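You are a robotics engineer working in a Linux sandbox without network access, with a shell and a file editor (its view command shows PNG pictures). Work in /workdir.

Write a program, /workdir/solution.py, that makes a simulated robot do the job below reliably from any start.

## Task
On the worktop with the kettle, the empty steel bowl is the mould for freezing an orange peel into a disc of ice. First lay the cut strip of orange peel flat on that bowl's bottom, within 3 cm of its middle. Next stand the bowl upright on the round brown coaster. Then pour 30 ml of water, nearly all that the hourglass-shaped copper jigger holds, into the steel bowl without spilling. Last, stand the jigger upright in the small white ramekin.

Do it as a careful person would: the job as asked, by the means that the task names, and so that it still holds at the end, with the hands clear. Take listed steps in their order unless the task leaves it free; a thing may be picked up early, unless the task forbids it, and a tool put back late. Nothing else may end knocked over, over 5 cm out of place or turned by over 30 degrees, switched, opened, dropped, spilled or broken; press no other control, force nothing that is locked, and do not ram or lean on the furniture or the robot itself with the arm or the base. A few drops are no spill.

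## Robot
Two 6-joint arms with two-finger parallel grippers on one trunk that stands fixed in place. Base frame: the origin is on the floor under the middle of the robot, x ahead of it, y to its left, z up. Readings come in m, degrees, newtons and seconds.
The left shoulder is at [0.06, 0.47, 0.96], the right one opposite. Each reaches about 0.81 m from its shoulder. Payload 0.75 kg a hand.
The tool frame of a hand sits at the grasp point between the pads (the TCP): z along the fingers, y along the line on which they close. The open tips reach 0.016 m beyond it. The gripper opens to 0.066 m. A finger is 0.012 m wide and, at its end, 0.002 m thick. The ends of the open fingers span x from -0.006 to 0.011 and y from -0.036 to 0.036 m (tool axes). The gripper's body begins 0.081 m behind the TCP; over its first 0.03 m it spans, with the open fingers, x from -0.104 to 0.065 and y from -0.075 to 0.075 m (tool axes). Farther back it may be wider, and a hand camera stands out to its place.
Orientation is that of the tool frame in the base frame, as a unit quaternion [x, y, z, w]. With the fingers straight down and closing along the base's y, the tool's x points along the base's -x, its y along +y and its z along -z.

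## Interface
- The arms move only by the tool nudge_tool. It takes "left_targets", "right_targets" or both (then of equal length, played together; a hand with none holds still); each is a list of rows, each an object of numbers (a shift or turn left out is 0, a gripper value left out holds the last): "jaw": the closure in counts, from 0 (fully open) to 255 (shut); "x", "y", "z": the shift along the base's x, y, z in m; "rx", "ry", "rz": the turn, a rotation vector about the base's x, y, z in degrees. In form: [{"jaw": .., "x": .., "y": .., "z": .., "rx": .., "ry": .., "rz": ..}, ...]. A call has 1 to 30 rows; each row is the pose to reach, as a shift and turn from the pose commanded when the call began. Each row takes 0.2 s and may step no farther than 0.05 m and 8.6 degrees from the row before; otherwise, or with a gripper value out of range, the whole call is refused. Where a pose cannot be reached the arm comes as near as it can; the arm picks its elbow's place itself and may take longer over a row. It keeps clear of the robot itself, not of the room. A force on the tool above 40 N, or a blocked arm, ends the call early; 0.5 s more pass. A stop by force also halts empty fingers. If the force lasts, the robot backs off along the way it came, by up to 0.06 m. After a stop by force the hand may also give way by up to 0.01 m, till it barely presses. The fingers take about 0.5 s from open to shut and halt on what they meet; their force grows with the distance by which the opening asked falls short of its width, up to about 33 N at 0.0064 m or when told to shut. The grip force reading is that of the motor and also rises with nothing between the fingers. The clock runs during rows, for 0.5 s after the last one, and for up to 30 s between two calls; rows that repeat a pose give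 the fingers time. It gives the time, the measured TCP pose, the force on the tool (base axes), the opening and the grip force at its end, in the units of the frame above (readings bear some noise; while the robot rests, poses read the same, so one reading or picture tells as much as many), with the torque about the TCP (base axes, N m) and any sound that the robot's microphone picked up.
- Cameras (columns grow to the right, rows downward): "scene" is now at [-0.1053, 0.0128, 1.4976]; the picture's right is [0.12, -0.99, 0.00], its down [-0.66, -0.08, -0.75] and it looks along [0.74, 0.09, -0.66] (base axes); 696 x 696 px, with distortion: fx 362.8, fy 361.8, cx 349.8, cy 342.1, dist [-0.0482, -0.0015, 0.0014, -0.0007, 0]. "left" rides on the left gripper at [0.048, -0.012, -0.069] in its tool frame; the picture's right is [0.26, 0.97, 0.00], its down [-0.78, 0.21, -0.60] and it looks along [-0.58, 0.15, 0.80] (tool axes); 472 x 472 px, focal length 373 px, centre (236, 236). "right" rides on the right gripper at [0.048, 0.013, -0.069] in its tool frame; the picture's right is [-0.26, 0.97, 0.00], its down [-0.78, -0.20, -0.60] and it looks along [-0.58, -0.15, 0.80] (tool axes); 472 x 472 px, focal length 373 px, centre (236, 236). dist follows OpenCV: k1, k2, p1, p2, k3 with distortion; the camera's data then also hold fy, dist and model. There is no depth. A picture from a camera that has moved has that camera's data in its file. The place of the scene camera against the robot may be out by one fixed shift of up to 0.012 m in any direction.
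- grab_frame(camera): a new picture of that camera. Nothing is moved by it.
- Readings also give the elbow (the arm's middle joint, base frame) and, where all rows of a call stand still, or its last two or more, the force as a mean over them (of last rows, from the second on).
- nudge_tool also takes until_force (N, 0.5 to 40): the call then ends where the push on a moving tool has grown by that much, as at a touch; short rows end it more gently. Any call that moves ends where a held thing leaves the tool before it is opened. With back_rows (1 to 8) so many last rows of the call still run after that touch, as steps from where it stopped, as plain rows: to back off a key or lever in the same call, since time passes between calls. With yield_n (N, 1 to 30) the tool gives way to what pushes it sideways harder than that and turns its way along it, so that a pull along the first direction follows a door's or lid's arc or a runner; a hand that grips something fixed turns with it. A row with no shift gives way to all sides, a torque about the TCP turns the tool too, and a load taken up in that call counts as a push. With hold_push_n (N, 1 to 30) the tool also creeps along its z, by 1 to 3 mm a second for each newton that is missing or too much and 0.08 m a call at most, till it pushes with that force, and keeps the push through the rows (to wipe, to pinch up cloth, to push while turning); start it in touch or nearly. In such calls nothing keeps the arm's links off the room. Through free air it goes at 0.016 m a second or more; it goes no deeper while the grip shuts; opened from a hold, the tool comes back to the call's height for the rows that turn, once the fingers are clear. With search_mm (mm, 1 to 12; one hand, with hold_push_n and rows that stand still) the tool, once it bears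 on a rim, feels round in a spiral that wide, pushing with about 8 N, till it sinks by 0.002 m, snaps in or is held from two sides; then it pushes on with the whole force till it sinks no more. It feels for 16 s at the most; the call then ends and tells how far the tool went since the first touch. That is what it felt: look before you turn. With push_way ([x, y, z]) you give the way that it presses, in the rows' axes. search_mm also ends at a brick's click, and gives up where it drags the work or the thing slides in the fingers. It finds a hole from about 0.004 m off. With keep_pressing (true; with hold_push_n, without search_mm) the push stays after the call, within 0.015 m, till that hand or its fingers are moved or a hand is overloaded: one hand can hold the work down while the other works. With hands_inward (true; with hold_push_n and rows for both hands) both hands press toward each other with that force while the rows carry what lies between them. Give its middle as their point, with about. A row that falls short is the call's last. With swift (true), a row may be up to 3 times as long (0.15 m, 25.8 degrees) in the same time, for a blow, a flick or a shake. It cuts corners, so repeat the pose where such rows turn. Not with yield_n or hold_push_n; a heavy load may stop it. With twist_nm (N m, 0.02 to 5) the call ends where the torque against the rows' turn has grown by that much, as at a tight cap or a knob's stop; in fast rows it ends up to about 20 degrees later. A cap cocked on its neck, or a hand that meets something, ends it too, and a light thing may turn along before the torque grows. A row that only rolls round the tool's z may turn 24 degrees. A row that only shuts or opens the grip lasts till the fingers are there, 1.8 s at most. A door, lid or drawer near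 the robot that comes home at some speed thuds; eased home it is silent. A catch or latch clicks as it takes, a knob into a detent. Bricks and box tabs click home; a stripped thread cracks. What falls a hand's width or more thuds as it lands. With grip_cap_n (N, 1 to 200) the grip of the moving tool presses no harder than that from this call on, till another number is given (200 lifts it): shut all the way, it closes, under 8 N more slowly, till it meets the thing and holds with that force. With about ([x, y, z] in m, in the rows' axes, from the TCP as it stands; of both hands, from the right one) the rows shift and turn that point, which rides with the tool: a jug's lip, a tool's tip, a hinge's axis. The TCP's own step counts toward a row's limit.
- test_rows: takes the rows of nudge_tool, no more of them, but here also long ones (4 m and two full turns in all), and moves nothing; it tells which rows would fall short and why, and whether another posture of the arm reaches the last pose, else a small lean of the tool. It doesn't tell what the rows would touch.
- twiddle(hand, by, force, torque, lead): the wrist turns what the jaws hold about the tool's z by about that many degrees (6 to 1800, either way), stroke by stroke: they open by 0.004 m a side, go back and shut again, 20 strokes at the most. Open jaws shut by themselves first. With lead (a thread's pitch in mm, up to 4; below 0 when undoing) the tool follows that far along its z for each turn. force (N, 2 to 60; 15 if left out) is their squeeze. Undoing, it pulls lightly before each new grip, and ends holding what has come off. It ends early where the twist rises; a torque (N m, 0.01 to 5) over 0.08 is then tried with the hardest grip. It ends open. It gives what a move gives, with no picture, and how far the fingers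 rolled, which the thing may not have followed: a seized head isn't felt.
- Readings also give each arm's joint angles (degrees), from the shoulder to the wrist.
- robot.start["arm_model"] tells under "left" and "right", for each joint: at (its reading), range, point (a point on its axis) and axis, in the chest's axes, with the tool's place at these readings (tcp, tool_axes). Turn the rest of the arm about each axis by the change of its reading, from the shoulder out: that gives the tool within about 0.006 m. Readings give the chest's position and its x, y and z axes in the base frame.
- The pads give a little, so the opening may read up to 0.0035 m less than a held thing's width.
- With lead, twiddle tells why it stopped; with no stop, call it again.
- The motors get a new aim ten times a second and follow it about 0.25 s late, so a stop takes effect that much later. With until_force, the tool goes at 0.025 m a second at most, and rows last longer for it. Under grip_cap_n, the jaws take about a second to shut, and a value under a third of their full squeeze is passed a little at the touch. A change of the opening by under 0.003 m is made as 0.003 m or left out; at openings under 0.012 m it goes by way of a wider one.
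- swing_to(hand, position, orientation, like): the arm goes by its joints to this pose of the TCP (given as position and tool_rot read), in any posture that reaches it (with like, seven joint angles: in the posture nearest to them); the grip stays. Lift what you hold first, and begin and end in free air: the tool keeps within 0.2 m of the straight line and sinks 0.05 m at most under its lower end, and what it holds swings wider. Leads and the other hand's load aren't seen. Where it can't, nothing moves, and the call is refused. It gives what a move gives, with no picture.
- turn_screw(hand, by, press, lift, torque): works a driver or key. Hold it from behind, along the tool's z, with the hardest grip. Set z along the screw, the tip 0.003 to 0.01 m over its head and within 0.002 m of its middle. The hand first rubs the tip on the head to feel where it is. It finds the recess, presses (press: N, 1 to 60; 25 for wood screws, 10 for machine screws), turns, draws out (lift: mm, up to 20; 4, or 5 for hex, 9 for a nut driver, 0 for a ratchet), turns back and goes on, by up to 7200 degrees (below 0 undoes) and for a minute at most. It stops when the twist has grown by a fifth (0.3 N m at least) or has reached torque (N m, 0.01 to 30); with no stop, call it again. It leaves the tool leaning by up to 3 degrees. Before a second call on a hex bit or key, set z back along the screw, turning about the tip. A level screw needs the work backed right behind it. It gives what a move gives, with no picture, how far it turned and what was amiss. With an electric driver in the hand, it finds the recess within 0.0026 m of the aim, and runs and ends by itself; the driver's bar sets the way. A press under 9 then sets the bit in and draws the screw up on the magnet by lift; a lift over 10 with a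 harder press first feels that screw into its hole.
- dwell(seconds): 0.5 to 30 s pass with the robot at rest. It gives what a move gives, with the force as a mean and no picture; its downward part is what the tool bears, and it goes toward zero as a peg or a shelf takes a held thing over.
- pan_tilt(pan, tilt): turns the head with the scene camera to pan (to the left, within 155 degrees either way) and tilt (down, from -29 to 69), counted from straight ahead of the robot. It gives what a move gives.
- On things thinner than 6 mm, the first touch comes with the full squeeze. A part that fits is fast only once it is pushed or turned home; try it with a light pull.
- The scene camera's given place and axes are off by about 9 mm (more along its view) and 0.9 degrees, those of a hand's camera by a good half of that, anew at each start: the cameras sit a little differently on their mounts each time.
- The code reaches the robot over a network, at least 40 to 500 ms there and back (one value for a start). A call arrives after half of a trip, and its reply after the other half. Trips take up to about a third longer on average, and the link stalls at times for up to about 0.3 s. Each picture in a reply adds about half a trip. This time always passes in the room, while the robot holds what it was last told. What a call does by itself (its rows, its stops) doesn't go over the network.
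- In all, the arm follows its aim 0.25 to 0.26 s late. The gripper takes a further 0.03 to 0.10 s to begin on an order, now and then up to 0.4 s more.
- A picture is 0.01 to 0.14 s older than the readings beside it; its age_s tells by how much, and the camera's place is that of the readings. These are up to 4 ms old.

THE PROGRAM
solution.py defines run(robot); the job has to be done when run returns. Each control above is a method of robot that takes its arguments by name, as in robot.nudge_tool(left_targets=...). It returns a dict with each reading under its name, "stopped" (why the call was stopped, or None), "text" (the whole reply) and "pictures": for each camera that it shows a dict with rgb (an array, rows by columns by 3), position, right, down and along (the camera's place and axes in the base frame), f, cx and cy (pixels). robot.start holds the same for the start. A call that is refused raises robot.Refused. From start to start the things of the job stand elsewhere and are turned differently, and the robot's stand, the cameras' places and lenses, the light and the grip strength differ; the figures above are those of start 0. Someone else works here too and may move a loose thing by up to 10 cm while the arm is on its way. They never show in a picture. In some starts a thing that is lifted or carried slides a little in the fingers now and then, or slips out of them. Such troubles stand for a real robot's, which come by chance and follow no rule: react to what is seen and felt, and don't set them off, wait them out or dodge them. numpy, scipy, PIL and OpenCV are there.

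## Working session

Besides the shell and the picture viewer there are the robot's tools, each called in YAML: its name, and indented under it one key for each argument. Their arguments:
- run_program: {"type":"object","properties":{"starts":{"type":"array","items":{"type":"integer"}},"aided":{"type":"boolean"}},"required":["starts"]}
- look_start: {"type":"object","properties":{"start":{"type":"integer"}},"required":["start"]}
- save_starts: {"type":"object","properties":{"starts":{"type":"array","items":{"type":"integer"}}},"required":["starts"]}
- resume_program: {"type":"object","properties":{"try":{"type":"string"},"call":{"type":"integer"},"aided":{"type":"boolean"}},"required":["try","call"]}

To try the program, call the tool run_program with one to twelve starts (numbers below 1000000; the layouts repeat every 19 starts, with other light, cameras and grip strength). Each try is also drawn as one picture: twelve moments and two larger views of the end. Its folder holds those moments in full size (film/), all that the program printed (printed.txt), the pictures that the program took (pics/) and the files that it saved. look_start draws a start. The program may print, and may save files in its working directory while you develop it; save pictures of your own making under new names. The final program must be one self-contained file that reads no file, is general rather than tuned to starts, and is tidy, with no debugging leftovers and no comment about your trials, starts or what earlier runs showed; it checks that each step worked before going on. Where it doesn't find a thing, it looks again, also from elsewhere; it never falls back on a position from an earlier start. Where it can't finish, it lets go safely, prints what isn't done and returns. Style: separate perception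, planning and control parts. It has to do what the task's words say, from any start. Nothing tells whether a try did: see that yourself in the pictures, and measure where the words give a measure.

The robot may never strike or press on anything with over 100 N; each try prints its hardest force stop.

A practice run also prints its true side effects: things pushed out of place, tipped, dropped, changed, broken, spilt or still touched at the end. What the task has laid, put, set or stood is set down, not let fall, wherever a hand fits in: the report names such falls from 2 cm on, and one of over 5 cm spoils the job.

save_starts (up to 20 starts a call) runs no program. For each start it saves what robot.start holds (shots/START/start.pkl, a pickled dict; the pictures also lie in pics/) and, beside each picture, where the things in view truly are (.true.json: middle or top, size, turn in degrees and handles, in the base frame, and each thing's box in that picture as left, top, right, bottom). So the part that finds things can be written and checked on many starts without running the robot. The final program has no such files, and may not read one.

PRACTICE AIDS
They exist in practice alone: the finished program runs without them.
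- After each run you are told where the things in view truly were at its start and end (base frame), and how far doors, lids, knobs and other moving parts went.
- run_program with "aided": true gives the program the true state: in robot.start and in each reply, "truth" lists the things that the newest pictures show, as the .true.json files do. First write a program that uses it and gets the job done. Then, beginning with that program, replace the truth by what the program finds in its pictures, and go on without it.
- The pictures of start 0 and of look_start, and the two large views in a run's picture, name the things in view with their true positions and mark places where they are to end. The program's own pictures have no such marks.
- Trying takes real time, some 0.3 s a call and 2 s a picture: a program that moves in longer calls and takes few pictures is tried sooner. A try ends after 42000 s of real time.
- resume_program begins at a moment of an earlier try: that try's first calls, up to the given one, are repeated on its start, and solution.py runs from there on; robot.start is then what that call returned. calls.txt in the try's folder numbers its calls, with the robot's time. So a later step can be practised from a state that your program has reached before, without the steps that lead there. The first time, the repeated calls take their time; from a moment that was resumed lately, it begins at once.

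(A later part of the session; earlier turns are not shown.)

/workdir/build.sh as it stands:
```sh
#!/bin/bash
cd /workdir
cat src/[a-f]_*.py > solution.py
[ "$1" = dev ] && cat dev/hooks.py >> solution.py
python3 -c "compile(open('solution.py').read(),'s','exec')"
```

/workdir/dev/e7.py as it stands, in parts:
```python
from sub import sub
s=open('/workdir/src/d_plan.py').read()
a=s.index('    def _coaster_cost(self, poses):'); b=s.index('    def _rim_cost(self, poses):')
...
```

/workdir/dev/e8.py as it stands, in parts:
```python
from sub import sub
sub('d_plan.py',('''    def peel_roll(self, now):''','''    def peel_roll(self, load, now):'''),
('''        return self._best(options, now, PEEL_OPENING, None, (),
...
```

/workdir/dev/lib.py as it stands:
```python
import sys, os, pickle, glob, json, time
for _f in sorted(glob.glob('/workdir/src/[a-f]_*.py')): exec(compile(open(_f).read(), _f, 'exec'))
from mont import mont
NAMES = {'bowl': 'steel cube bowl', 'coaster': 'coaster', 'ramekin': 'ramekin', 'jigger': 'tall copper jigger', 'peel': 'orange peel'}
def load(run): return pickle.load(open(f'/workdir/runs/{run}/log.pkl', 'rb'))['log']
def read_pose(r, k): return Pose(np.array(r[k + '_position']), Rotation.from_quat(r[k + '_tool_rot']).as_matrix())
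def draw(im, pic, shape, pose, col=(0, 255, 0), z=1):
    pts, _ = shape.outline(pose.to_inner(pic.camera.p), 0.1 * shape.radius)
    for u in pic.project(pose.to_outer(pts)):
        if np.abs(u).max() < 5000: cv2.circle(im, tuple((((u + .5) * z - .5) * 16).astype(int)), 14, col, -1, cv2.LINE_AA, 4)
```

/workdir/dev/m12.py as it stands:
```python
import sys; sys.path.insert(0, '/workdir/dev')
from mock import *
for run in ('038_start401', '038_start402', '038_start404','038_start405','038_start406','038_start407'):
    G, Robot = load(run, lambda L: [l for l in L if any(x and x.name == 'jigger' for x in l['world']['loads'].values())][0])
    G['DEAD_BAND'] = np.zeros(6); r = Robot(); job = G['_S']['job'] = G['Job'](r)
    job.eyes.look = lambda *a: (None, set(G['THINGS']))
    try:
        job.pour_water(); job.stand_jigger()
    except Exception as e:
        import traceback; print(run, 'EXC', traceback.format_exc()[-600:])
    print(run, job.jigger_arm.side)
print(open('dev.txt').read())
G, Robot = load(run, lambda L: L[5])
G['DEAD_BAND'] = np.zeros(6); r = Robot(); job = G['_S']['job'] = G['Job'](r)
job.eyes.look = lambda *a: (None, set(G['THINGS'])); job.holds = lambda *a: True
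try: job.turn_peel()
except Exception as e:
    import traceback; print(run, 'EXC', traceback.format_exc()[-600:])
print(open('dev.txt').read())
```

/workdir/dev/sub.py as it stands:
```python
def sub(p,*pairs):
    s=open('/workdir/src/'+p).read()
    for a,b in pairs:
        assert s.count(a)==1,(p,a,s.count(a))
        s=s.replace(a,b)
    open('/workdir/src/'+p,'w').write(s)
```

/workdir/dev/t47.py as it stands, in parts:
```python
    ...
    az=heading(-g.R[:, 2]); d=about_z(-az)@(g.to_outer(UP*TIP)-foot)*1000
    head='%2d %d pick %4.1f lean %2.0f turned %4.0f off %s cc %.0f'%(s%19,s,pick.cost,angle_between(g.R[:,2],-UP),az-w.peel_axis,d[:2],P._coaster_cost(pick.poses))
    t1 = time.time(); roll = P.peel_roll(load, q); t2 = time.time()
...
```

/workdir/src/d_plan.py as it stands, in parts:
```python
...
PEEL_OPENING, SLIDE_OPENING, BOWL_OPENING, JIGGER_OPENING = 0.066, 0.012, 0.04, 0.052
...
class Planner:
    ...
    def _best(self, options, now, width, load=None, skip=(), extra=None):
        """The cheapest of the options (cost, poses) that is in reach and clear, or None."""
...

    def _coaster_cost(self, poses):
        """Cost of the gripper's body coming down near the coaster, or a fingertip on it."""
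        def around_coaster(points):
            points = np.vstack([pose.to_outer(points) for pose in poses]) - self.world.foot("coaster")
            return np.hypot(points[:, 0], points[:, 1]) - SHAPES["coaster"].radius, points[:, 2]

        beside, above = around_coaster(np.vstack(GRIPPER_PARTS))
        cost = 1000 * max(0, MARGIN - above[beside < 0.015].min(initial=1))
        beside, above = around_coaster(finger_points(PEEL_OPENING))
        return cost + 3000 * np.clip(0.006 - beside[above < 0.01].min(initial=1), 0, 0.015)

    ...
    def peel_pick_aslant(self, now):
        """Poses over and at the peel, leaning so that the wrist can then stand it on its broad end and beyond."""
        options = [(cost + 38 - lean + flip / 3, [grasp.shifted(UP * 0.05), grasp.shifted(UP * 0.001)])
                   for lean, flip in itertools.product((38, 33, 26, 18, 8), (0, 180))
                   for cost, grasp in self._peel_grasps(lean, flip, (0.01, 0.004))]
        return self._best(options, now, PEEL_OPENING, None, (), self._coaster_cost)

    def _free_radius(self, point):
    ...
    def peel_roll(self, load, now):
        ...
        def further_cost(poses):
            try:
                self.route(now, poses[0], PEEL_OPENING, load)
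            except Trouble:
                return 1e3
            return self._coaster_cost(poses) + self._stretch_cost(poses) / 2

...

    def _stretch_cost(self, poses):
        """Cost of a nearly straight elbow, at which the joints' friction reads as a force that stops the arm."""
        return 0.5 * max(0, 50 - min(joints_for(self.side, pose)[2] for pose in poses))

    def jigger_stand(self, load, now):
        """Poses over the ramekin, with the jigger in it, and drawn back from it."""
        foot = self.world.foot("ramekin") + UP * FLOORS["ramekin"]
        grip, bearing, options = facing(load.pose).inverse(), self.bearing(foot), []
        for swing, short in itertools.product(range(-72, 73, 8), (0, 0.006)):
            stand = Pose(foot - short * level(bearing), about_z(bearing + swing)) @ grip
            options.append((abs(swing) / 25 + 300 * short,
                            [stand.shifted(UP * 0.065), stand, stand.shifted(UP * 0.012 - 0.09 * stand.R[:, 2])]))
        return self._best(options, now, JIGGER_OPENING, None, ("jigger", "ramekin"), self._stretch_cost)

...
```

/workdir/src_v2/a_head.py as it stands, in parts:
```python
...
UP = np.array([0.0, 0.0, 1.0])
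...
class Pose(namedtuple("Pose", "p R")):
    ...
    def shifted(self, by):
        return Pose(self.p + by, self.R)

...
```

```bash
cd /workdir/dev && cat > e11.py <<'E'
from sub import sub
sub('d_plan.py',('''        options = [(cost + 38 - lean + flip / 3, [grasp.shifted(UP * 0.05), grasp.shifted(UP * 0.001)])
''','''        options = [(cost + (38 - lean) ** 2 / 30 + flip / 3, [grasp.shifted(UP * 0.05), grasp.shifted(UP * 0.001)])
'''),
('''(0.01, 0.004))]
        return self._best(options, now, PEEL_OPENING, None, (), self._coaster_cost)''','''(0.01, 0.004))]
        return self._best(options, now, PEEL_OPENING, None, (),
                          lambda poses: self._coaster_cost(poses) + 3 * self._stretch_cost(poses))'''),
('''self._coaster_cost(poses) + self._stretch_cost(poses) / 2''','''self._coaster_cost(poses) + self._stretch_cost(poses)'''))
s=open('/workdir/src/d_plan.py').read()
a=s.index('    def _stretch_cost'); b=s.index('    def jigger_stand')
blk=s[a:b]; s=s[:a]+s[b:]
blk=blk.replace("at which the joints' friction reads as a force that stops the arm.","at which the hand is unsteady and friction reads as a large force.")
s=s.replace('    def _coaster_cost',blk+'    def _coaster_cost')
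open('/workdir/src/d_plan.py','w').write(s)
E
python3 e11.py; sed -i "s/cc %.0f'%(/cc %.0f elb %.0f'%(/; s/P._coaster_cost(pick.poses))/P._coaster_cost(pick.poses),joints_for('left',g)[2])/" t47.py; python3 t47.py | cut -c1-170
```

```text
 0 570 pick 23.7 lean 33 turned   20 off [10.  5.] cc 0 elb 53 | roll  7.4 [0. 6.] az   50 elb 63 room 25 free 0.054 inland 0.131 way 0.129 top 0.052 t 0.0 0.5
 0 608 pick 53.3 lean 26 turned   20 off [10.  5.] cc 0 elb 42 | roll  7.9 [0. 7.] az   51 elb 56 room 22 free 0.055 inland 0.132 way 0.127 top 0.044 t 0.0 0.5
 0 627 pick 28.6 lean 33 turned   20 off [10.  5.] cc 0 elb 50 | roll  8.0 [-0.  6.] az   50 elb 63 room 25 free 0.056 inland 0.127 way 0.128 top 0.043 t 0.0 0.6
 1 609 pick  4.2 lean 33 turned   -0 off [10.  0.] cc 0 elb 75 | roll  2.8 [4. 2.] az   69 elb 72 room 17 free 0.073 inland 0.166 way 0.125 top 0.052 t 0.0 0.5
 2 572 pick 20.9 lean 38 turned   20 off [10.  5.] cc 2 elb 55 | roll  2.3 [5. 9.] az   47 elb 54 room 21 free 0.097 inland 0.179 way 0.125 top 0.043 t 0.0 0.6
 2 610 pick 26.1 lean 38 turned   20 off [4. 5.] cc 0 elb 52 | roll  2.5 [5. 9.] az   47 elb 54 room 21 free 0.098 inland 0.180 way 0.125 top 0.047 t 0.0 0.6
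 2 629 pick 24.5 lean 38 turned   20 off [10.  5.] cc 2 elb 52 | roll  2.4 [ 5. 10.] az   47 elb 54 room 21 free 0.101 inland 0.177 way 0.124 top 0.043 t 0.0 0.6
 3 573 pick  1.8 lean 38 turned    0 off [10.  0.] cc 0 elb 78 | roll  2.0 [6. 5.] az   18 elb 74 room 41 free 0.093 inland 0.178 way 0.122 top 0.043 t 0.0 0.6
 3 611 pick  1.8 lean 38 turned    0 off [10.  0.] cc 0 elb 80 | roll  2.0 [6. 5.] az   18 elb 74 room 41 free 0.087 inland 0.177 way 0.122 top 0.043 t 0.0 0.5
 3 630 pick  1.9 lean 38 turned    0 off [10.  0.] cc 0 elb 71 | roll  2.0 [5. 5.] az   20 elb 69 room 40 free 0.095 inland 0.175 way 0.125 top 0.043 t 0.0 0.6
 4 612 pick  1.9 lean 38 turned    0 off [10.  0.] cc 0 elb 76 | roll  2.0 [5. 3.] az   15 elb 67 room 39 free 0.079 inland 0.174 way 0.123 top 0.043 t 0.0 1.0
 4 631 pick  1.9 lean 38 turned    0 off [10.  0.] cc 0 elb 76 | roll  2.0 [5. 5.] az   18 elb 74 room 41 free 0.100 inland 0.170 way 0.122 top 0.043 t 0.0 1.1
 5 613 pick  1.9 lean 38 turned    0 off [10.  0.] cc 0 elb 74 | roll  1.9 [6. 2.] az   17 elb 62 room 34 free 0.118 inland 0.183 way 0.123 top 0.043 t 0.0 0.7
 6 576 pick 31.2 lean 18 turned   20 off [10.  0.] cc 0 elb 61 | roll 11.4 [-0. -4.] az   45 elb 43 room 15 free 0.065 inland 0.128 way 0.130 top 0.046 t 0.0 6.6
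 6 614 pick 32.0 lean 18 turned   20 off [10.  0.] cc 0 elb 58 | roll 11.7 [-1. -3.] az   45 elb 43 room 15 free 0.072 inland 0.121 way 0.131 top 0.046 t 0.0 4.5
 7 577 pick 46.7 lean  8 turned   10 off [4. 0.] cc 0 elb 77 | roll  4.9 [19. 22.] az  -80 elb 51 room 23 free 0.101 inland 0.189 way 0.124 top 0.109 t 0.1 4.7
 7 615 pick 46.7 lean  8 turned   10 off [4. 0.] cc 0 elb 76 | roll  4.9 [18. 22.] az  -80 elb 51 room 23 free 0.098 inland 0.188 way 0.124 top 0.109 t 0.1 4.4
 7 634 pick 48.2 lean  8 turned   20 off [10.  0.] cc 0 elb 78 | roll  5.1 [17. 24.] az  -77 elb 56 room 28 free 0.101 inland 0.167 way 0.124 top 0.109 t 0.1 4.1
 8 616 pick  1.9 lean 38 turned    0 off [10.  0.] cc 0 elb 70 | roll  1.8 [5. 2.] az   17 elb 62 room 34 free 0.121 inland 0.170 way 0.122 top 0.043 t 0.0 0.5
 9 579 pick  6.2 lean 33 turned   -0 off [10.  0.] cc 0 elb 85 | roll  1.9 [ 5. -1.] az   35 elb 74 room 40 free 0.099 inland 0.178 way 0.123 top 0.043 t 0.0 0.4
 9 617 pick  6.2 lean 26 turned    0 off [10.  0.] cc 0 elb 89 | roll  1.8 [ 4. -1.] az   33 elb 79 room 42 free 0.111 inland 0.164 way 0.123 top 0.044 t 0.0 0.4
10 618 pick  6.5 lean 26 turned    0 off [10.  0.] cc 0 elb 60 | roll  3.4 [2. 3.] az   12 elb 51 room 23 free 0.064 inland 0.152 way 0.127 top 0.044 t 0.0 0.5
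11 619 pick  3.2 lean 33 turned   -0 off [10.  0.] cc 0 elb 58 | roll  1.9 [4. 2.] az   35 elb 55 room 27 free 0.095 inland 0.170 way 0.125 top 0.043 t 0.0 0.5
12 582 pick 23.9 lean 18 turned  -10 off [4. 0.] cc 1 elb 62 | roll  5.2 [2. 5.] az    6 elb 58 room 30 free 0.056 inland 0.148 way 0.127 top 0.048 t 0.1 0.4
12 620 pick 23.2 lean 18 turned  -10 off [ 4. -0.] cc 0 elb 67 | roll  5.1 [4. 6.] az    6 elb 58 room 30 free 0.053 inland 0.163 way 0.127 top 0.048 t 0.1 0.4
13 583 pick  8.7 lean 33 turned    0 off [10.  0.] cc 0 elb 59 | roll  3.4 [ 2. -1.] az   31 elb 53 room 25 free 0.071 inland 0.147 way 0.125 top 0.043 t 0.0 0.4
13 621 pick  7.2 lean 33 turned   -0 off [10.  0.] cc 0 elb 62 | roll  2.4 [ 4. -1.] az   31 elb 53 room 25 free 0.070 inland 0.163 way 0.126 top 0.043 t 0.0 0.4
14 584 pick 18.1 lean 26 turned   10 off [10. -0.] cc 0 elb 57 | roll 13.0 [1. 1.] az   27 elb 49 room 21 free 0.063 inland 0.131 way 0.123 top 0.044 t 0.0 5.5
14 622 pick 16.7 lean 26 turned    0 off [10. -0.] cc 0 elb 55 | roll  8.5 [2. 1.] az   27 elb 49 room 21 free 0.057 inland 0.149 way 0.125 top 0.044 t 0.0 5.7
15 623 pick 19.9 lean 18 turned   10 off [10. -0.] cc 0 elb 59 | roll  2.8 [2. 1.] az   51 elb 56 room 22 free 0.078 inland 0.148 way 0.130 top 0.046 t 0.0 0.4
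16 586 pick 23.9 lean 18 turned    0 off [ 4. -0.] cc 0 elb 82 | roll  5.4 [21. 24.] az  -73 elb 50 room 22 free 0.096 inland 0.166 way 0.123 top 0.110 t 0.1 3.9
16 624 pick 23.9 lean 18 turned    0 off [10. -5.] cc 0 elb 79 | roll  5.9 [19. 25.] az  -69 elb 53 room 25 free 0.089 inland 0.155 way 0.125 top 0.110 t 0.1 5.2
17 587 pick  2.0 lean 38 turned    0 off [10. -0.] cc 0 elb 62 | roll  2.0 [6. 4.] az   14 elb 52 room 24 free 0.102 inland 0.178 way 0.123 top 0.043 t 0.0 0.8
17 625 pick  2.0 lean 38 turned    0 off [10. -0.] cc 0 elb 62 | roll  2.0 [6. 4.] az   14 elb 52 room 24 free 0.104 inland 0.180 way 0.123 top 0.043 t 0.0 0.9
18 588 pick  2.1 lean 38 turned    0 off [10.  0.] cc 0 elb 58 | roll  5.1 [5. 5.] az   38 elb 63 room 35 free 0.065 inland 0.172 way 0.125 top 0.043 t 0.0 1.9
18 626 pick  2.3 lean 38 turned    0 off [10.  0.] cc 0 elb 58 | roll  4.2 [3. 2.] az   18 elb 55 room 27 free 0.054 inland 0.155 way 0.127 top 0.043 t 0.0 1.9
```

```bash
cd /workdir && ./build.sh dev && cat dev/x12.py >> solution.py && cd dev && timeout 500 python3 m12.py 2>&1 | grep -A8 EXC; cd ..; rm -rf src_v3; cp -r src src_v3
```

```text
038_start407 EXC Traceback (most recent call last):
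  File "/workdir/dev/m12.py", line 16, in <module>
    try: job.turn_peel()
         ~~~~~~~~~~~~~^^
  File "<string>", line 2125, in g
  File "<string>", line 1824, in turn_peel
sol.Trouble: the peel has not turned over

[0 25s] >> turn_peel
```

run_program:
  starts: [646,648,652,653,655,656,657,658,659,660,661,662]

```text
start 646: the program ran to its end; ended at 242 s after 206 calls; force stops 0; side effects: none; picture: runs/050_start646/film.png
truly, at the start (base frame, m): orange peel middle [0.43, 0.08, 0.914]; steel cube bowl middle [0.507, 0.322, 0.938], turned 59.0 degrees; coaster middle [0.525, 0.093, 0.913], turned 162.0 degrees; tall copper jigger middle [0.505, -0.277, 0.971], turned -52.0 degrees; ramekin middle [0.552, -0.078, 0.933], turned -1.0 degrees; kettle switch middle [0.599, -0.503, 0.948], turned to 0.0 degrees (shut 0.0, open 14.0); kettle lid middle [0.673, -0.421, 1.125], turned to -0.0 degrees (shut 0.0, open 82.0); kettle middle [0.682, -0.448, 1.024], turned -70.0 degrees; kettle base middle [0.671, -0.418, 0.921], turned -70.0 degrees
truly, at the end (base frame, m): orange peel middle [0.526, 0.101, 0.924]; steel cube bowl middle [0.521, 0.092, 0.944], turned 52.0 degrees; tall copper jigger middle [0.554, -0.076, 0.979], turned -82.0 degrees; ramekin middle [0.552, -0.078, 0.933], turned -1.0 degrees; orange middle [0.761, -0.047, 0.953]; top sink run drawer middle [0.574, 0.105, 0.787], slid to 0.0 (shut 0.0, open 0.475); orange middle [0.806, -0.111, 0.953]; white fruit bowl middle [0.807, -0.065, 0.934], turned -90.0 degrees; kettle base middle [0.671, -0.418, 0.921], turned -70.0 degrees; kettle lid middle [0.673, -0.421, 1.125], turned to -0.0 degrees (shut 0.0, open 82.0); orange middle [0.854, -0.049,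 0.953]; kettle middle [0.682, -0.448, 1.024], turned -70.0 degrees; kettle switch middle [0.599, -0.503, 0.948], turned to 0.0 degrees (shut 0.0, open 14.0); second sink run drawer middle [0.574, 0.105, 0.641], slid to 0.0 (shut 0.0, open 0.475)
truly, parts that move: kettle switch turns from 0 (shut) to 14 (open) degrees: 0 at the start, 0 to 0 on the way, 0 at the end; kettle lid turns from 0 (shut) to 82 (open) degrees: -0 at the start, -0 to -0 on the way, -0 at the end; top sink run drawer slides from 0 (shut) to 475 (open) mm: 0 at the start, 0 to 0 on the way, 0 at the end; second sink run drawer slides from 0 (shut) to 475 (open) mm: 0 at the start, 0 to 0 on the way, 0 at the end; third sink run drawer slides from 0 (shut) to 475 (open) mm: 0 at the start, 0 to 0 on the way, 0 at the end
water 37.79142253385257
ending took 9.9
Done.
calls 206 time 242.1 water 37.79142253385257

start 648: the program ran to its end; ended at 259 s after 218 calls; force stops 0; side effects: none; picture: runs/050_start648/film.png
truly, at the start (base frame, m): orange peel middle [0.38, 0.03, 0.914]; steel cube bowl middle [0.652, 0.183, 0.938], turned -80.0 degrees; coaster middle [0.46, -0.02, 0.913], turned -14.0 degrees; tall copper jigger middle [0.445, -0.137, 0.971], turned 174.0 degrees; ramekin middle [0.534, -0.245, 0.933], turned -154.0 degrees
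truly, at the end (base frame, m): orange peel middle [0.442, -0.021, 0.924]; steel cube bowl middle [0.449, -0.02, 0.944], turned -129.0 degrees; tall copper jigger middle [0.534, -0.247, 0.979], turned 143.0 degrees; ramekin middle [0.534, -0.245, 0.933], turned -154.0 degrees; kettle lid middle [0.623, -0.471, 1.125], turned to -0.0 degrees (shut 0.0, open 82.0); kettle middle [0.632, -0.498, 1.024], turned -70.0 degrees; kettle base middle [0.621, -0.468, 0.921], turned -70.0 degrees; kettle switch middle [0.549, -0.553, 0.948], turned to 0.0 degrees (shut 0.0, open 14.0); orange middle [0.756, -0.161, 0.953]; orange middle [0.711, -0.097, 0.953]; white fruit bowl middle [0.757, -0.115, 0.934], turned -90.0 degrees; orange middle [0.804, -0.099, 0.953]; kettle base cord middle [0.826, -0.548, 0.946]; top sink run drawer middle [0.524, 0.055, 0.787], slid to 0.0 (shut 0.0, open 0.475)
truly, parts that move: kettle lid turns from 0 (shut) to 82 (open) degrees: -0 at the start, -0 to -0 on the way, -0 at the end; kettle switch turns from 0 (shut) to 14 (open) degrees: 0 at the start, 0 to 0 on the way, 0 at the end; top sink run drawer slides from 0 (shut) to 475 (open) mm: 0 at the start, 0 to 0 on the way, 0 at the end; second sink run drawer slides from 0 (shut) to 475 (open) mm: 0 at the start, 0 to 0 on the way, 0 at the end; third sink run drawer slides from 0 (shut) to 475 (open) mm: 0 at the start, 0 to 0 on the way, 0 at the end; tap lever turns from 0 (shut) to 40 (open) degrees: 0 at the start, 0 to 0 on the way, 0 at the end
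water 38.83983390588546
ending took 10.0
Done.
calls 218 time 258.9 water 38.83983390588546

start 652: the program ran to its end; ended at 325 s after 224 calls; force stops 0; side effects: none; picture: runs/050_start652/film.png
truly, at the start (base frame, m): orange peel middle [0.43, 0.13, 0.914]; steel cube bowl middle [0.436, 0.286, 0.938], turned -103.0 degrees; coaster middle [0.542, 0.069, 0.913], turned 68.0 degrees; tall copper jigger middle [0.467, -0.111, 0.971], turned 77.0 degrees; ramekin middle [0.603, -0.097, 0.933], turned 126.0 degrees; kettle switch middle [0.599, -0.453, 0.948], turned to 0.0 degrees (shut 0.0, open 14.0); kettle lid middle [0.673, -0.371, 1.125], turned to -0.0 degrees (shut 0.0, open 82.0); kettle middle [0.682, -0.398, 1.024], turned -70.0 degrees
truly, at the end (base frame, m): orange peel middle [0.541, 0.068, 0.924]; steel cube bowl middle [0.539, 0.07, 0.944], turned -120.0 degrees; tall copper jigger middle [0.603, -0.096, 0.979], turned 71.0 degrees; ramekin middle [0.603, -0.097, 0.933], turned 127.0 degrees; orange middle [0.761, 0.003, 0.953]; orange middle [0.806, -0.061, 0.953]; kettle base middle [0.671, -0.368, 0.921], turned -70.0 degrees; white fruit bowl middle [0.807, -0.015, 0.934], turned -90.0 degrees; kettle lid middle [0.673, -0.371, 1.125], turned to -0.0 degrees (shut 0.0, open 82.0); kettle middle [0.682, -0.398, 1.024], turned -70.0 degrees; top sink run drawer middle [0.574, 0.155, 0.787], slid to 0.0 (shut 0.0, open 0.475); kettle switch middle [0.599, -0.453, 0.948], turned to 0.0 degrees (shut 0.0, open 14.0); orange middle [0.854, 0.001, 0.953]
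truly, parts that move: kettle switch turns from 0 (shut) to 14 (open) degrees: 0 at the start, 0 to 0 on the way, 0 at the end; kettle lid turns from 0 (shut) to 82 (open) degrees: -0 at the start, -0 to -0 on the way, -0 at the end; top sink run drawer slides from 0 (shut) to 475 (open) mm: 0 at the start, 0 to 0 on the way, 0 at the end; second sink run drawer slides from 0 (shut) to 475 (open) mm: 0 at the start, 0 to 0 on the way, 0 at the end; third sink run drawer slides from 0 (shut) to 475 (open) mm: 0 at the start, 0 to 0 on the way, 0 at the end; tap lever turns from 0 (shut) to 40 (open) degrees: 0 at the start, 0 to 0 on the way, 0 at the end; tap spout turns from 0 (shut) to 60 (open) degrees: 0 at the start, 0 to 0 on the way, 0 at the end
water 37.56145715588977
ending took 10.5
Done.
calls 224 time 323.7 water 37.56145715588977

start 653: the program ran to its end; ended at 369 s after 291 calls; force stops 0; side effects: spilled 11 ml or g; something was spilt; picture: runs/050_start653/film.png
truly, at the start (base frame, m): orange peel middle [0.33, 0.08, 0.914]; steel cube bowl middle [0.356, 0.212, 0.938], turned -155.0 degrees; coaster middle [0.464, -0.004, 0.913], turned 12.0 degrees; tall copper jigger middle [0.295, -0.258, 0.971], turned 82.0 degrees; ramekin middle [0.492, -0.164, 0.933], turned -91.0 degrees; top sink run drawer middle [0.474, 0.105, 0.787], slid to 0.0 (shut 0.0, open 0.475); kettle lid middle [0.573, -0.421, 1.125], turned to -0.0 degrees (shut 0.0, open 82.0); orange middle [0.661, -0.047, 0.953]
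truly, at the end (base frame, m): orange peel middle [0.469, -0.01, 0.924]; steel cube bowl middle [0.462, -0.003, 0.944], turned -167.0 degrees; tall copper jigger middle [0.496, -0.164, 0.979], turned 67.0 degrees; ramekin middle [0.492, -0.164, 0.933], turned -91.0 degrees; orange middle [0.661, -0.047, 0.953]; kettle lid middle [0.573, -0.421, 1.125], turned to -0.0 degrees (shut 0.0, open 82.0); kettle base middle [0.571, -0.418, 0.921], turned -70.0 degrees; orange middle [0.706, -0.111, 0.953]; kettle middle [0.582, -0.448, 1.024], turned -70.0 degrees; white fruit bowl middle [0.707, -0.065, 0.934], turned -90.0 degrees; kettle switch middle [0.499, -0.503, 0.948], turned to 0.0 degrees (shut 0.0, open 14.0); orange middle [0.754, -0.049, 0.953]; top sink run drawer middle [0.474, 0.105, 0.787], slid to 0.0 (shut 0.0, open 0.475)
truly, parts that move: top sink run drawer slides from 0 (shut) to 475 (open) mm: 0 at the start, 0 to 0 on the way, 0 at the end; kettle lid turns from 0 (shut) to 82 (open) degrees: -0 at the start, -0 to -0 on the way, -0 at the end; kettle switch turns from 0 (shut) to 14 (open) degrees: 0 at the start, 0 to 0 on the way, 0 at the end; second sink run drawer slides from 0 (shut) to 475 (open) mm: 0 at the start, 0 to 0 on the way, 0 at the end; tap lever turns from 0 (shut) to 40 (open) degrees: 0 at the start, 0 to 0 on the way, 0 at the end
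Trouble: the peel has not turned over
water 37.21952849583083
ending took 11.1
Done.
calls 291 time 368.2 water 37.21952849583083

start 655: the program ran to its end; ended at 259 s after 204 calls; force stops 0; side effects: none; picture: runs/050_start655/film.png
truly, at the start (base frame, m): orange peel middle [0.33, 0.18, 0.914]; steel cube bowl middle [0.564, 0.301, 0.938], turned 140.0 degrees; coaster middle [0.512, 0.097, 0.913], turned -95.0 degrees; tall copper jigger middle [0.354, -0.038, 0.971], turned -125.0 degrees; ramekin middle [0.484, -0.104, 0.933], turned 88.0 degrees; kettle switch middle [0.499, -0.403, 0.948], turned to 0.0 degrees (shut 0.0, open 14.0); kettle lid middle [0.573, -0.321, 1.125], turned to -0.0 degrees (shut 0.0, open 82.0); kettle middle [0.582, -0.348, 1.024], turned -70.0 degrees; kettle base middle [0.571, -0.318, 0.921], turned -70.0 degrees; top sink run drawer middle [0.474, 0.205, 0.787], slid to 0.0 (shut 0.0, open 0.475)
truly, at the end (base frame, m): orange peel middle [0.516, 0.099, 0.924]; steel cube bowl middle [0.512, 0.095, 0.944], turned 132.0 degrees; tall copper jigger middle [0.486, -0.101, 0.979], turned -138.0 degrees; ramekin middle [0.484, -0.104, 0.933], turned 88.0 degrees; kettle base middle [0.571, -0.318, 0.921], turned -70.0 degrees; kettle lid middle [0.573, -0.321, 1.125], turned to -0.0 degrees (shut 0.0, open 82.0); kettle middle [0.582, -0.348, 1.024], turned -70.0 degrees; kettle switch middle [0.499, -0.403, 0.948], turned to 0.0 degrees (shut 0.0, open 14.0); orange middle [0.661, 0.053, 0.953]; orange middle [0.706, -0.011, 0.953]; white fruit bowl middle [0.707, 0.035, 0.934], turned -90.0 degrees; orange middle [0.754, 0.051, 0.953]; top sink run drawer middle [0.474, 0.205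, 0.787], slid to 0.0 (shut 0.0, open 0.475)
truly, parts that move: kettle switch turns from 0 (shut) to 14 (open) degrees: 0 at the start, 0 to 0 on the way, 0 at the end; kettle lid turns from 0 (shut) to 82 (open) degrees: -0 at the start, -0 to -0 on the way, -0 at the end; top sink run drawer slides from 0 (shut) to 475 (open) mm: 0 at the start, 0 to 0 on the way, 0 at the end; second sink run drawer slides from 0 (shut) to 475 (open) mm: 0 at the start, 0 to 0 on the way, 0 at the end
water 36.98714688426204
ending took 11.6
Done.
calls 204 time 258.0 water 36.98714688426204

start 656: the program ran to its end; ended at 269 s after 204 calls; force stops 0; side effects: none; picture: runs/050_start656/film.png
truly, at the start (base frame, m): orange peel middle [0.43, 0.18, 0.914]; steel cube bowl middle [0.577, 0.377, 0.938], turned 76.0 degrees; coaster middle [0.486, 0.097, 0.913], turned 136.0 degrees; tall copper jigger middle [0.451, -0.114, 0.971], turned -150.0 degrees; ramekin middle [0.627, -0.104, 0.933], turned -108.0 degrees; kettle switch middle [0.599, -0.403, 0.948], turned to 0.0 degrees (shut 0.0, open 14.0); kettle lid middle [0.673, -0.321, 1.125], turned to -0.0 degrees (shut 0.0, open 82.0); kettle middle [0.682, -0.348, 1.024], turned -70.0 degrees
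truly, at the end (base frame, m): orange peel middle [0.486, 0.103, 0.924]; steel cube bowl middle [0.482, 0.097, 0.944], turned 50.0 degrees; tall copper jigger middle [0.629, -0.104, 0.979], turned -157.0 degrees; ramekin middle [0.627, -0.104, 0.933], turned -108.0 degrees; kettle lid middle [0.673, -0.321, 1.125], turned to -0.0 degrees (shut 0.0, open 82.0); kettle base middle [0.671, -0.318, 0.921], turned -70.0 degrees; kettle middle [0.682, -0.348, 1.024], turned -70.0 degrees; orange middle [0.761, 0.053, 0.953]; orange middle [0.806, -0.011, 0.953]; kettle switch middle [0.599, -0.403, 0.948], turned to 0.0 degrees (shut 0.0, open 14.0); white fruit bowl middle [0.807, 0.035, 0.934], turned -90.0 degrees; orange middle [0.854, 0.051, 0.953]; top sink run drawer middle [0.574, 0.205, 0.787], slid to 0.0 (shut 0.0, open 0.475); kettle base cord middle [0.876, -0.398, 0.946]
truly, parts that move: kettle switch turns from 0 (shut) to 14 (open) degrees: 0 at the start, 0 to 0 on the way, 0 at the end; kettle lid turns from 0 (shut) to 82 (open) degrees: -0 at the start, -0 to -0 on the way, -0 at the end; top sink run drawer slides from 0 (shut) to 475 (open) mm: 0 at the start, 0 to 0 on the way, 0 at the end; second sink run drawer slides from 0 (shut) to 475 (open) mm: 0 at the start, 0 to 0 on the way, 0 at the end; third sink run drawer slides from 0 (shut) to 475 (open) mm: 0 at the start, 0 to 0 on the way, 0 at the end
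water 36.987548999781566
ending took 11.7
Done.
calls 204 time 267.9 water 36.987548999781566

start 657: the program ran to its end; ended at 255 s after 211 calls; force stops 0; side effects: none; picture: runs/050_start657/film.png
truly, at the start (base frame, m): orange peel middle [0.38, 0.13, 0.914]; steel cube bowl middle [0.562, 0.32, 0.938], turned -31.0 degrees; coaster middle [0.544, 0.067, 0.913], turned 58.0 degrees; tall copper jigger middle [0.478, -0.069, 0.971], turned -121.0 degrees; ramekin middle [0.524, -0.187, 0.933], turned -6.0 degrees; kettle switch middle [0.549, -0.453, 0.948], turned to 0.0 degrees (shut 0.0, open 14.0); kettle lid middle [0.623, -0.371, 1.125], turned to -0.0 degrees (shut 0.0, open 82.0); kettle middle [0.632, -0.398, 1.024], turned -70.0 degrees; kettle base middle [0.621, -0.368, 0.921], turned -70.0 degrees
truly, at the end (base frame, m): orange peel middle [0.545, 0.068, 0.924]; steel cube bowl middle [0.544, 0.066, 0.944], turned -48.0 degrees; tall copper jigger middle [0.525, -0.187, 0.979], turned -99.0 degrees; ramekin middle [0.524, -0.187, 0.933], turned -6.0 degrees; kettle lid middle [0.623, -0.371, 1.125], turned to -0.0 degrees (shut 0.0, open 82.0); kettle base middle [0.621, -0.368, 0.921], turned -70.0 degrees; kettle middle [0.632, -0.398, 1.024], turned -70.0 degrees; kettle switch middle [0.549, -0.453, 0.948], turned to 0.0 degrees (shut 0.0, open 14.0); orange middle [0.711, 0.003, 0.953]; orange middle [0.756, -0.061, 0.953]; white fruit bowl middle [0.757, -0.015, 0.934], turned -90.0 degrees; orange middle [0.804, 0.001, 0.953]; top sink run drawer middle [0.524, 0.155, 0.787], slid to 0.0 (shut 0.0, open 0.475)
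truly, parts that move: kettle switch turns from 0 (shut) to 14 (open) degrees: 0 at the start, 0 to 0 on the way, 0 at the end; kettle lid turns from 0 (shut) to 82 (open) degrees: -0 at the start, -0 to -0 on the way, -0 at the end; top sink run drawer slides from 0 (shut) to 475 (open) mm: 0 at the start, 0 to 0 on the way, 0 at the end; second sink run drawer slides from 0 (shut) to 475 (open) mm: 0 at the start, 0 to 0 on the way, 0 at the end; third sink run drawer slides from 0 (shut) to 475 (open) mm: 0 at the start, 0 to 0 on the way, 0 at the end
water 36.98714688426204
ending took 10.4
Done.
calls 211 time 254.6 water 36.98714688426204

start 658: the program ran to its end; ended at 255 s after 195 calls; force stops 0; side effects: spilled 4 ml or g; something was spilt; picture: runs/050_start658/film.png
truly, at the start (base frame, m): orange peel middle [0.38, 0.13, 0.914]; steel cube bowl middle [0.509, 0.331, 0.938], turned 123.0 degrees; coaster middle [0.45, 0.088, 0.913], turned 53.0 degrees; tall copper jigger middle [0.367, -0.17, 0.971], turned -31.0 degrees; ramekin middle [0.573, -0.107, 0.933], turned 0.0 degrees; kettle switch middle [0.549, -0.453, 0.948], turned to 0.0 degrees (shut 0.0, open 14.0); kettle lid middle [0.623, -0.371, 1.125], turned to -0.0 degrees (shut 0.0, open 82.0); kettle middle [0.632, -0.398, 1.024], turned -70.0 degrees; kettle base middle [0.621, -0.368, 0.921], turned -70.0 degrees; top sink run drawer middle [0.524, 0.155, 0.787], slid to 0.0 (shut 0.0, open 0.475)
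truly, at the end (base frame, m): orange peel middle [0.461, 0.087, 0.924]; steel cube bowl middle [0.456, 0.086, 0.944], turned 95.0 degrees; tall copper jigger middle [0.568, -0.106, 0.979], turned -40.0 degrees; ramekin middle [0.573, -0.107, 0.933], turned 0.0 degrees; orange middle [0.711, 0.003, 0.953]; orange middle [0.756, -0.061, 0.953]; kettle base middle [0.621, -0.368, 0.921], turned -70.0 degrees; kettle lid middle [0.623, -0.371, 1.125], turned to -0.0 degrees (shut 0.0, open 82.0); white fruit bowl middle [0.757, -0.015, 0.934], turned -90.0 degrees; kettle middle [0.632, -0.398, 1.024], turned -70.0 degrees; orange middle [0.804, 0.001, 0.953]; kettle switch middle [0.549, -0.453, 0.948], turned to 0.0 degrees (shut 0.0, open 14.0); top sink run drawer middle [0.524, 0.155, 0.787], slid to 0.0 (shut 0.0, open 0.475)
truly, parts that move: kettle switch turns from 0 (shut) to 14 (open) degrees: 0 at the start, 0 to 0 on the way, 0 at the end; kettle lid turns from 0 (shut) to 82 (open) degrees: -0 at the start, -0 to -0 on the way, -0 at the end; top sink run drawer slides from 0 (shut) to 475 (open) mm: 0 at the start, 0 to 0 on the way, 0 at the end; second sink run drawer slides from 0 (shut) to 475 (open) mm: 0 at the start, 0 to 0 on the way, 0 at the end; third sink run drawer slides from 0 (shut) to 475 (open) mm: 0 at the start, 0 to 0 on the way, 0 at the end
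water 36.75959632370969
ending took 11.4
Done.
calls 195 time 254.1 water 36.75959632370969

start 659: the program ran to its end; ended at 300 s after 214 calls; force stops 0; side effects: none; picture: runs/050_start659/film.png
truly, at the start (base frame, m): orange peel middle [0.38, 0.13, 0.914]; steel cube bowl middle [0.484, 0.301, 0.938], turned 171.0 degrees; coaster middle [0.428, 0.005, 0.913], turned 142.0 degrees; tall copper jigger middle [0.544, -0.177, 0.971], turned -88.0 degrees; ramekin middle [0.58, -0.083, 0.933], turned -93.0 degrees; kettle switch middle [0.549, -0.453, 0.948], turned to 0.0 degrees (shut 0.0, open 14.0); kettle lid middle [0.623, -0.371, 1.125], turned to -0.0 degrees (shut 0.0, open 82.0); kettle middle [0.632, -0.398, 1.024], turned -70.0 degrees; kettle base middle [0.621, -0.368, 0.921], turned -70.0 degrees
truly, at the end (base frame, m): orange peel middle [0.429, 0.014, 0.924]; steel cube bowl middle [0.428, 0.005, 0.944], turned 141.0 degrees; tall copper jigger middle [0.582, -0.077, 0.979], turned -41.0 degrees; ramekin middle [0.58, -0.083, 0.933], turned -93.0 degrees; orange middle [0.711, 0.003, 0.953]; orange middle [0.756, -0.061, 0.953]; kettle lid middle [0.623, -0.371, 1.125], turned to -0.0 degrees (shut 0.0, open 82.0); kettle base middle [0.621, -0.368, 0.921], turned -70.0 degrees; kettle middle [0.632, -0.398, 1.024], turned -70.0 degrees; white fruit bowl middle [0.757, -0.015, 0.934], turned -90.0 degrees; orange middle [0.804, 0.001, 0.953]; kettle switch middle [0.549, -0.453, 0.948], turned to 0.0 degrees (shut 0.0, open 14.0); top sink run drawer middle [0.524, 0.155, 0.787], slid to 0.0 (shut 0.0, open 0.475); kettle base cord middle [0.826, -0.448, 0.946]
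truly, parts that move: kettle switch turns from 0 (shut) to 14 (open) degrees: 0 at the start, 0 to 0 on the way, 0 at the end; kettle lid turns from 0 (shut) to 82 (open) degrees: -0 at the start, -0 to -0 on the way, -0 at the end; top sink run drawer slides from 0 (shut) to 475 (open) mm: 0 at the start, 0 to 0 on the way, 0 at the end; second sink run drawer slides from 0 (shut) to 475 (open) mm: 0 at the start, 0 to 0 on the way, 0 at the end; third sink run drawer slides from 0 (shut) to 475 (open) mm: 0 at the start, 0 to 0 on the way, 0 at the end
water 35.96777563375794
ending took 11.7
Done.
calls 214 time 298.6 water 35.96777563375794

start 660: the program ran to its end; ended at 346 s after 212 calls; force stops 0; side effects: none; picture: runs/050_start660/film.png
truly, at the start (base frame, m): orange peel middle [0.38, 0.08, 0.914]; steel cube bowl middle [0.421, 0.246, 0.938], turned -16.0 degrees; coaster middle [0.436, -0.01, 0.913], turned 119.0 degrees; tall copper jigger middle [0.463, -0.122, 0.971], turned 110.0 degrees; ramekin middle [0.576, -0.095, 0.933], turned 98.0 degrees; kettle switch middle [0.549, -0.503, 0.948], turned to 0.0 degrees (shut 0.0, open 14.0); kettle lid middle [0.623, -0.421, 1.125], turned to -0.0 degrees (shut 0.0, open 82.0); kettle middle [0.632, -0.448, 1.024], turned -70.0 degrees; kettle base middle [0.621, -0.418, 0.921], turned -70.0 degrees
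truly, at the end (base frame, m): orange peel middle [0.437, -0.004, 0.924]; steel cube bowl middle [0.437, -0.004, 0.944], turned -38.0 degrees; tall copper jigger middle [0.581, -0.093, 0.979], turned 74.0 degrees; ramekin middle [0.576, -0.095, 0.933], turned 98.0 degrees; orange middle [0.711, -0.047, 0.953]; orange middle [0.756, -0.111, 0.953]; white fruit bowl middle [0.757, -0.065, 0.934], turned -90.0 degrees; kettle lid middle [0.623, -0.421, 1.125], turned to -0.0 degrees (shut 0.0, open 82.0); orange middle [0.804, -0.049, 0.953]; kettle base middle [0.621, -0.418, 0.921], turned -70.0 degrees; kettle middle [0.632, -0.448, 1.024], turned -70.0 degrees; kettle switch middle [0.549, -0.503, 0.948], turned to 0.0 degrees (shut 0.0, open 14.0); top sink run drawer middle [0.524, 0.105, 0.787], slid to 0.0 (shut 0.0, open 0.475)
truly, parts that move: kettle switch turns from 0 (shut) to 14 (open) degrees: 0 at the start, 0 to 0 on the way, 0 at the end; kettle lid turns from 0 (shut) to 82 (open) degrees: -0 at the start, -0 to -0 on the way, -0 at the end; top sink run drawer slides from 0 (shut) to 475 (open) mm: 0 at the start, 0 to 0 on the way, 0 at the end; second sink run drawer slides from 0 (shut) to 475 (open) mm: 0 at the start, 0 to 0 on the way, 0 at the end; third sink run drawer slides from 0 (shut) to 475 (open) mm: 0 at the start, 0 to 0 on the way, 0 at the end
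water 36.759194916287925
ending took 11.9
Done.
calls 212 time 343.8 water 36.759194916287925

start 661: the program ran to its end; ended at 313 s after 248 calls; force stops 0; side effects: none; picture: runs/050_start661/film.png
truly, at the start (base frame, m): orange peel middle [0.43, 0.13, 0.914]; steel cube bowl middle [0.546, 0.331, 0.938], turned -73.0 degrees; coaster middle [0.523, 0.038, 0.913], turned 90.0 degrees; tall copper jigger middle [0.409, -0.111, 0.971], turned 159.0 degrees; ramekin middle [0.623, -0.135, 0.933], turned 158.0 degrees; kettle switch middle [0.599, -0.453, 0.948], turned to 0.0 degrees (shut 0.0, open 14.0); kettle lid middle [0.673, -0.371, 1.125], turned to -0.0 degrees (shut 0.0, open 82.0); kettle middle [0.682, -0.398, 1.024], turned -70.0 degrees
truly, at the end (base frame, m): orange peel middle [0.52, 0.04, 0.924]; steel cube bowl middle [0.52, 0.038, 0.944], turned -103.0 degrees; tall copper jigger middle [0.629, -0.133, 0.979], turned 148.0 degrees; ramekin middle [0.623, -0.135, 0.933], turned 158.0 degrees; orange middle [0.761, 0.003, 0.953]; kettle lid middle [0.673, -0.371, 1.125], turned to -0.0 degrees (shut 0.0, open 82.0); kettle base middle [0.671, -0.368, 0.921], turned -70.0 degrees; kettle middle [0.682, -0.398, 1.024], turned -70.0 degrees; orange middle [0.806, -0.061, 0.953]; white fruit bowl middle [0.807, -0.015, 0.934], turned -90.0 degrees; kettle switch middle [0.599, -0.453, 0.948], turned to 0.0 degrees (shut 0.0, open 14.0); orange middle [0.854, 0.001, 0.953]; top sink run drawer middle [0.574, 0.155, 0.787], slid to 0.0 (shut 0.0, open 0.475)
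truly, parts that move: kettle switch turns from 0 (shut) to 14 (open) degrees: 0 at the start, 0 to 0 on the way, 0 at the end; kettle lid turns from 0 (shut) to 82 (open) degrees: -0 at the start, -0 to -0 on the way, -0 at the end; top sink run drawer slides from 0 (shut) to 475 (open) mm: 0 at the start, 0 to 0 on the way, 0 at the end; second sink run drawer slides from 0 (shut) to 475 (open) mm: 0 at the start, 0 to 0 on the way, 0 at the end; third sink run drawer slides from 0 (shut) to 475 (open) mm: 0 at the start, 0 to 0 on the way, 0 at the end
Trouble: the peel has slipped from the fingers
water 36.987548999781566
ending took 10.2
Done.
calls 248 time 312.3 water 36.987548999781566

start 662: the program ran to its end; ended at 247 s after 206 calls; force stops 0; side effects: none; picture: runs/050_start662/film.png
truly, at the start (base frame, m): orange peel middle [0.33, 0.13, 0.914]; steel cube bowl middle [0.397, 0.266, 0.938], turned 18.0 degrees; coaster middle [0.349, 0.029, 0.913], turned 139.0 degrees; tall copper jigger middle [0.333, -0.217, 0.971], turned 76.0 degrees; ramekin middle [0.481, -0.047, 0.933], turned 95.0 degrees; kettle switch middle [0.499, -0.453, 0.948], turned to 0.0 degrees (shut 0.0, open 14.0); kettle lid middle [0.573, -0.371, 1.125], turned to -0.0 degrees (shut 0.0, open 82.0); kettle middle [0.582, -0.398, 1.024], turned -70.0 degrees; kettle base middle [0.571, -0.368, 0.921], turned -70.0 degrees; top sink run drawer middle [0.474, 0.155, 0.787], slid to 0.0 (shut 0.0, open 0.475)
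truly, at the end (base frame, m): orange peel middle [0.338, 0.027, 0.924]; steel cube bowl middle [0.347, 0.029, 0.944], turned -13.0 degrees; tall copper jigger middle [0.476, -0.04, 0.979], turned 79.0 degrees; ramekin middle [0.481, -0.047, 0.933], turned 95.0 degrees; orange middle [0.661, 0.003, 0.953]; orange middle [0.706, -0.061, 0.953]; white fruit bowl middle [0.707, -0.015, 0.934], turned -90.0 degrees; kettle lid middle [0.573, -0.371, 1.125], turned to -0.0 degrees (shut 0.0, open 82.0); kettle base middle [0.571, -0.368, 0.921], turned -70.0 degrees; kettle middle [0.582, -0.398, 1.024], turned -70.0 degrees; orange middle [0.754, 0.001, 0.953]; kettle switch middle [0.499, -0.453, 0.948], turned to 0.0 degrees (shut 0.0, open 14.0); top sink run drawer middle [0.474, 0.155, 0.787], slid to 0.0 (shut 0.0, open 0.475)
truly, parts that move: kettle switch turns from 0 (shut) to 14 (open) degrees: 0 at the start, 0 to 0 on the way, 0 at the end; kettle lid turns from 0 (shut) to 82 (open) degrees: -0 at the start, -0 to -0 on the way, -0 at the end; top sink run drawer slides from 0 (shut) to 475 (open) mm: 0 at the start, 0 to 0 on the way, 0 at the end; second sink run drawer slides from 0 (shut) to 475 (open) mm: 0 at the start, 0 to 0 on the way, 0 at the end; tap lever turns from 0 (shut) to 40 (open) degrees: 0 at the start, 0 to 0 on the way, 0 at the end
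water 37.445868461238014
ending took 9.8
Done.
calls 206 time 246.9 water 37.445868461238014
```

```bash
cd /workdir && ls && ls runs/050_start653 runs/050_start658 && cat runs/050_start653/printed.txt | tail -30; echo ----; cat runs/050_start658/printed.txt | tail -30
```

```text
build.sh
dev
pics
runs
shots
solution.py
src
src_v1
src_v2
src_v3
start0
summ.py
runs/050_start653:
calls.txt
dev.txt
film
film.png
looks.pkl
pics
printed.txt
solution.py

runs/050_start658:
calls.txt
dev.txt
film
film.png
looks.pkl
pics
printed.txt
solution.py
Trouble: the peel has not turned over
water 37.21952849583083
ending took 11.1
Done.
calls 291 time 368.2 water 37.21952849583083
----
water 36.75959632370969
ending took 11.4
Done.
calls 195 time 254.1 water 36.75959632370969
```

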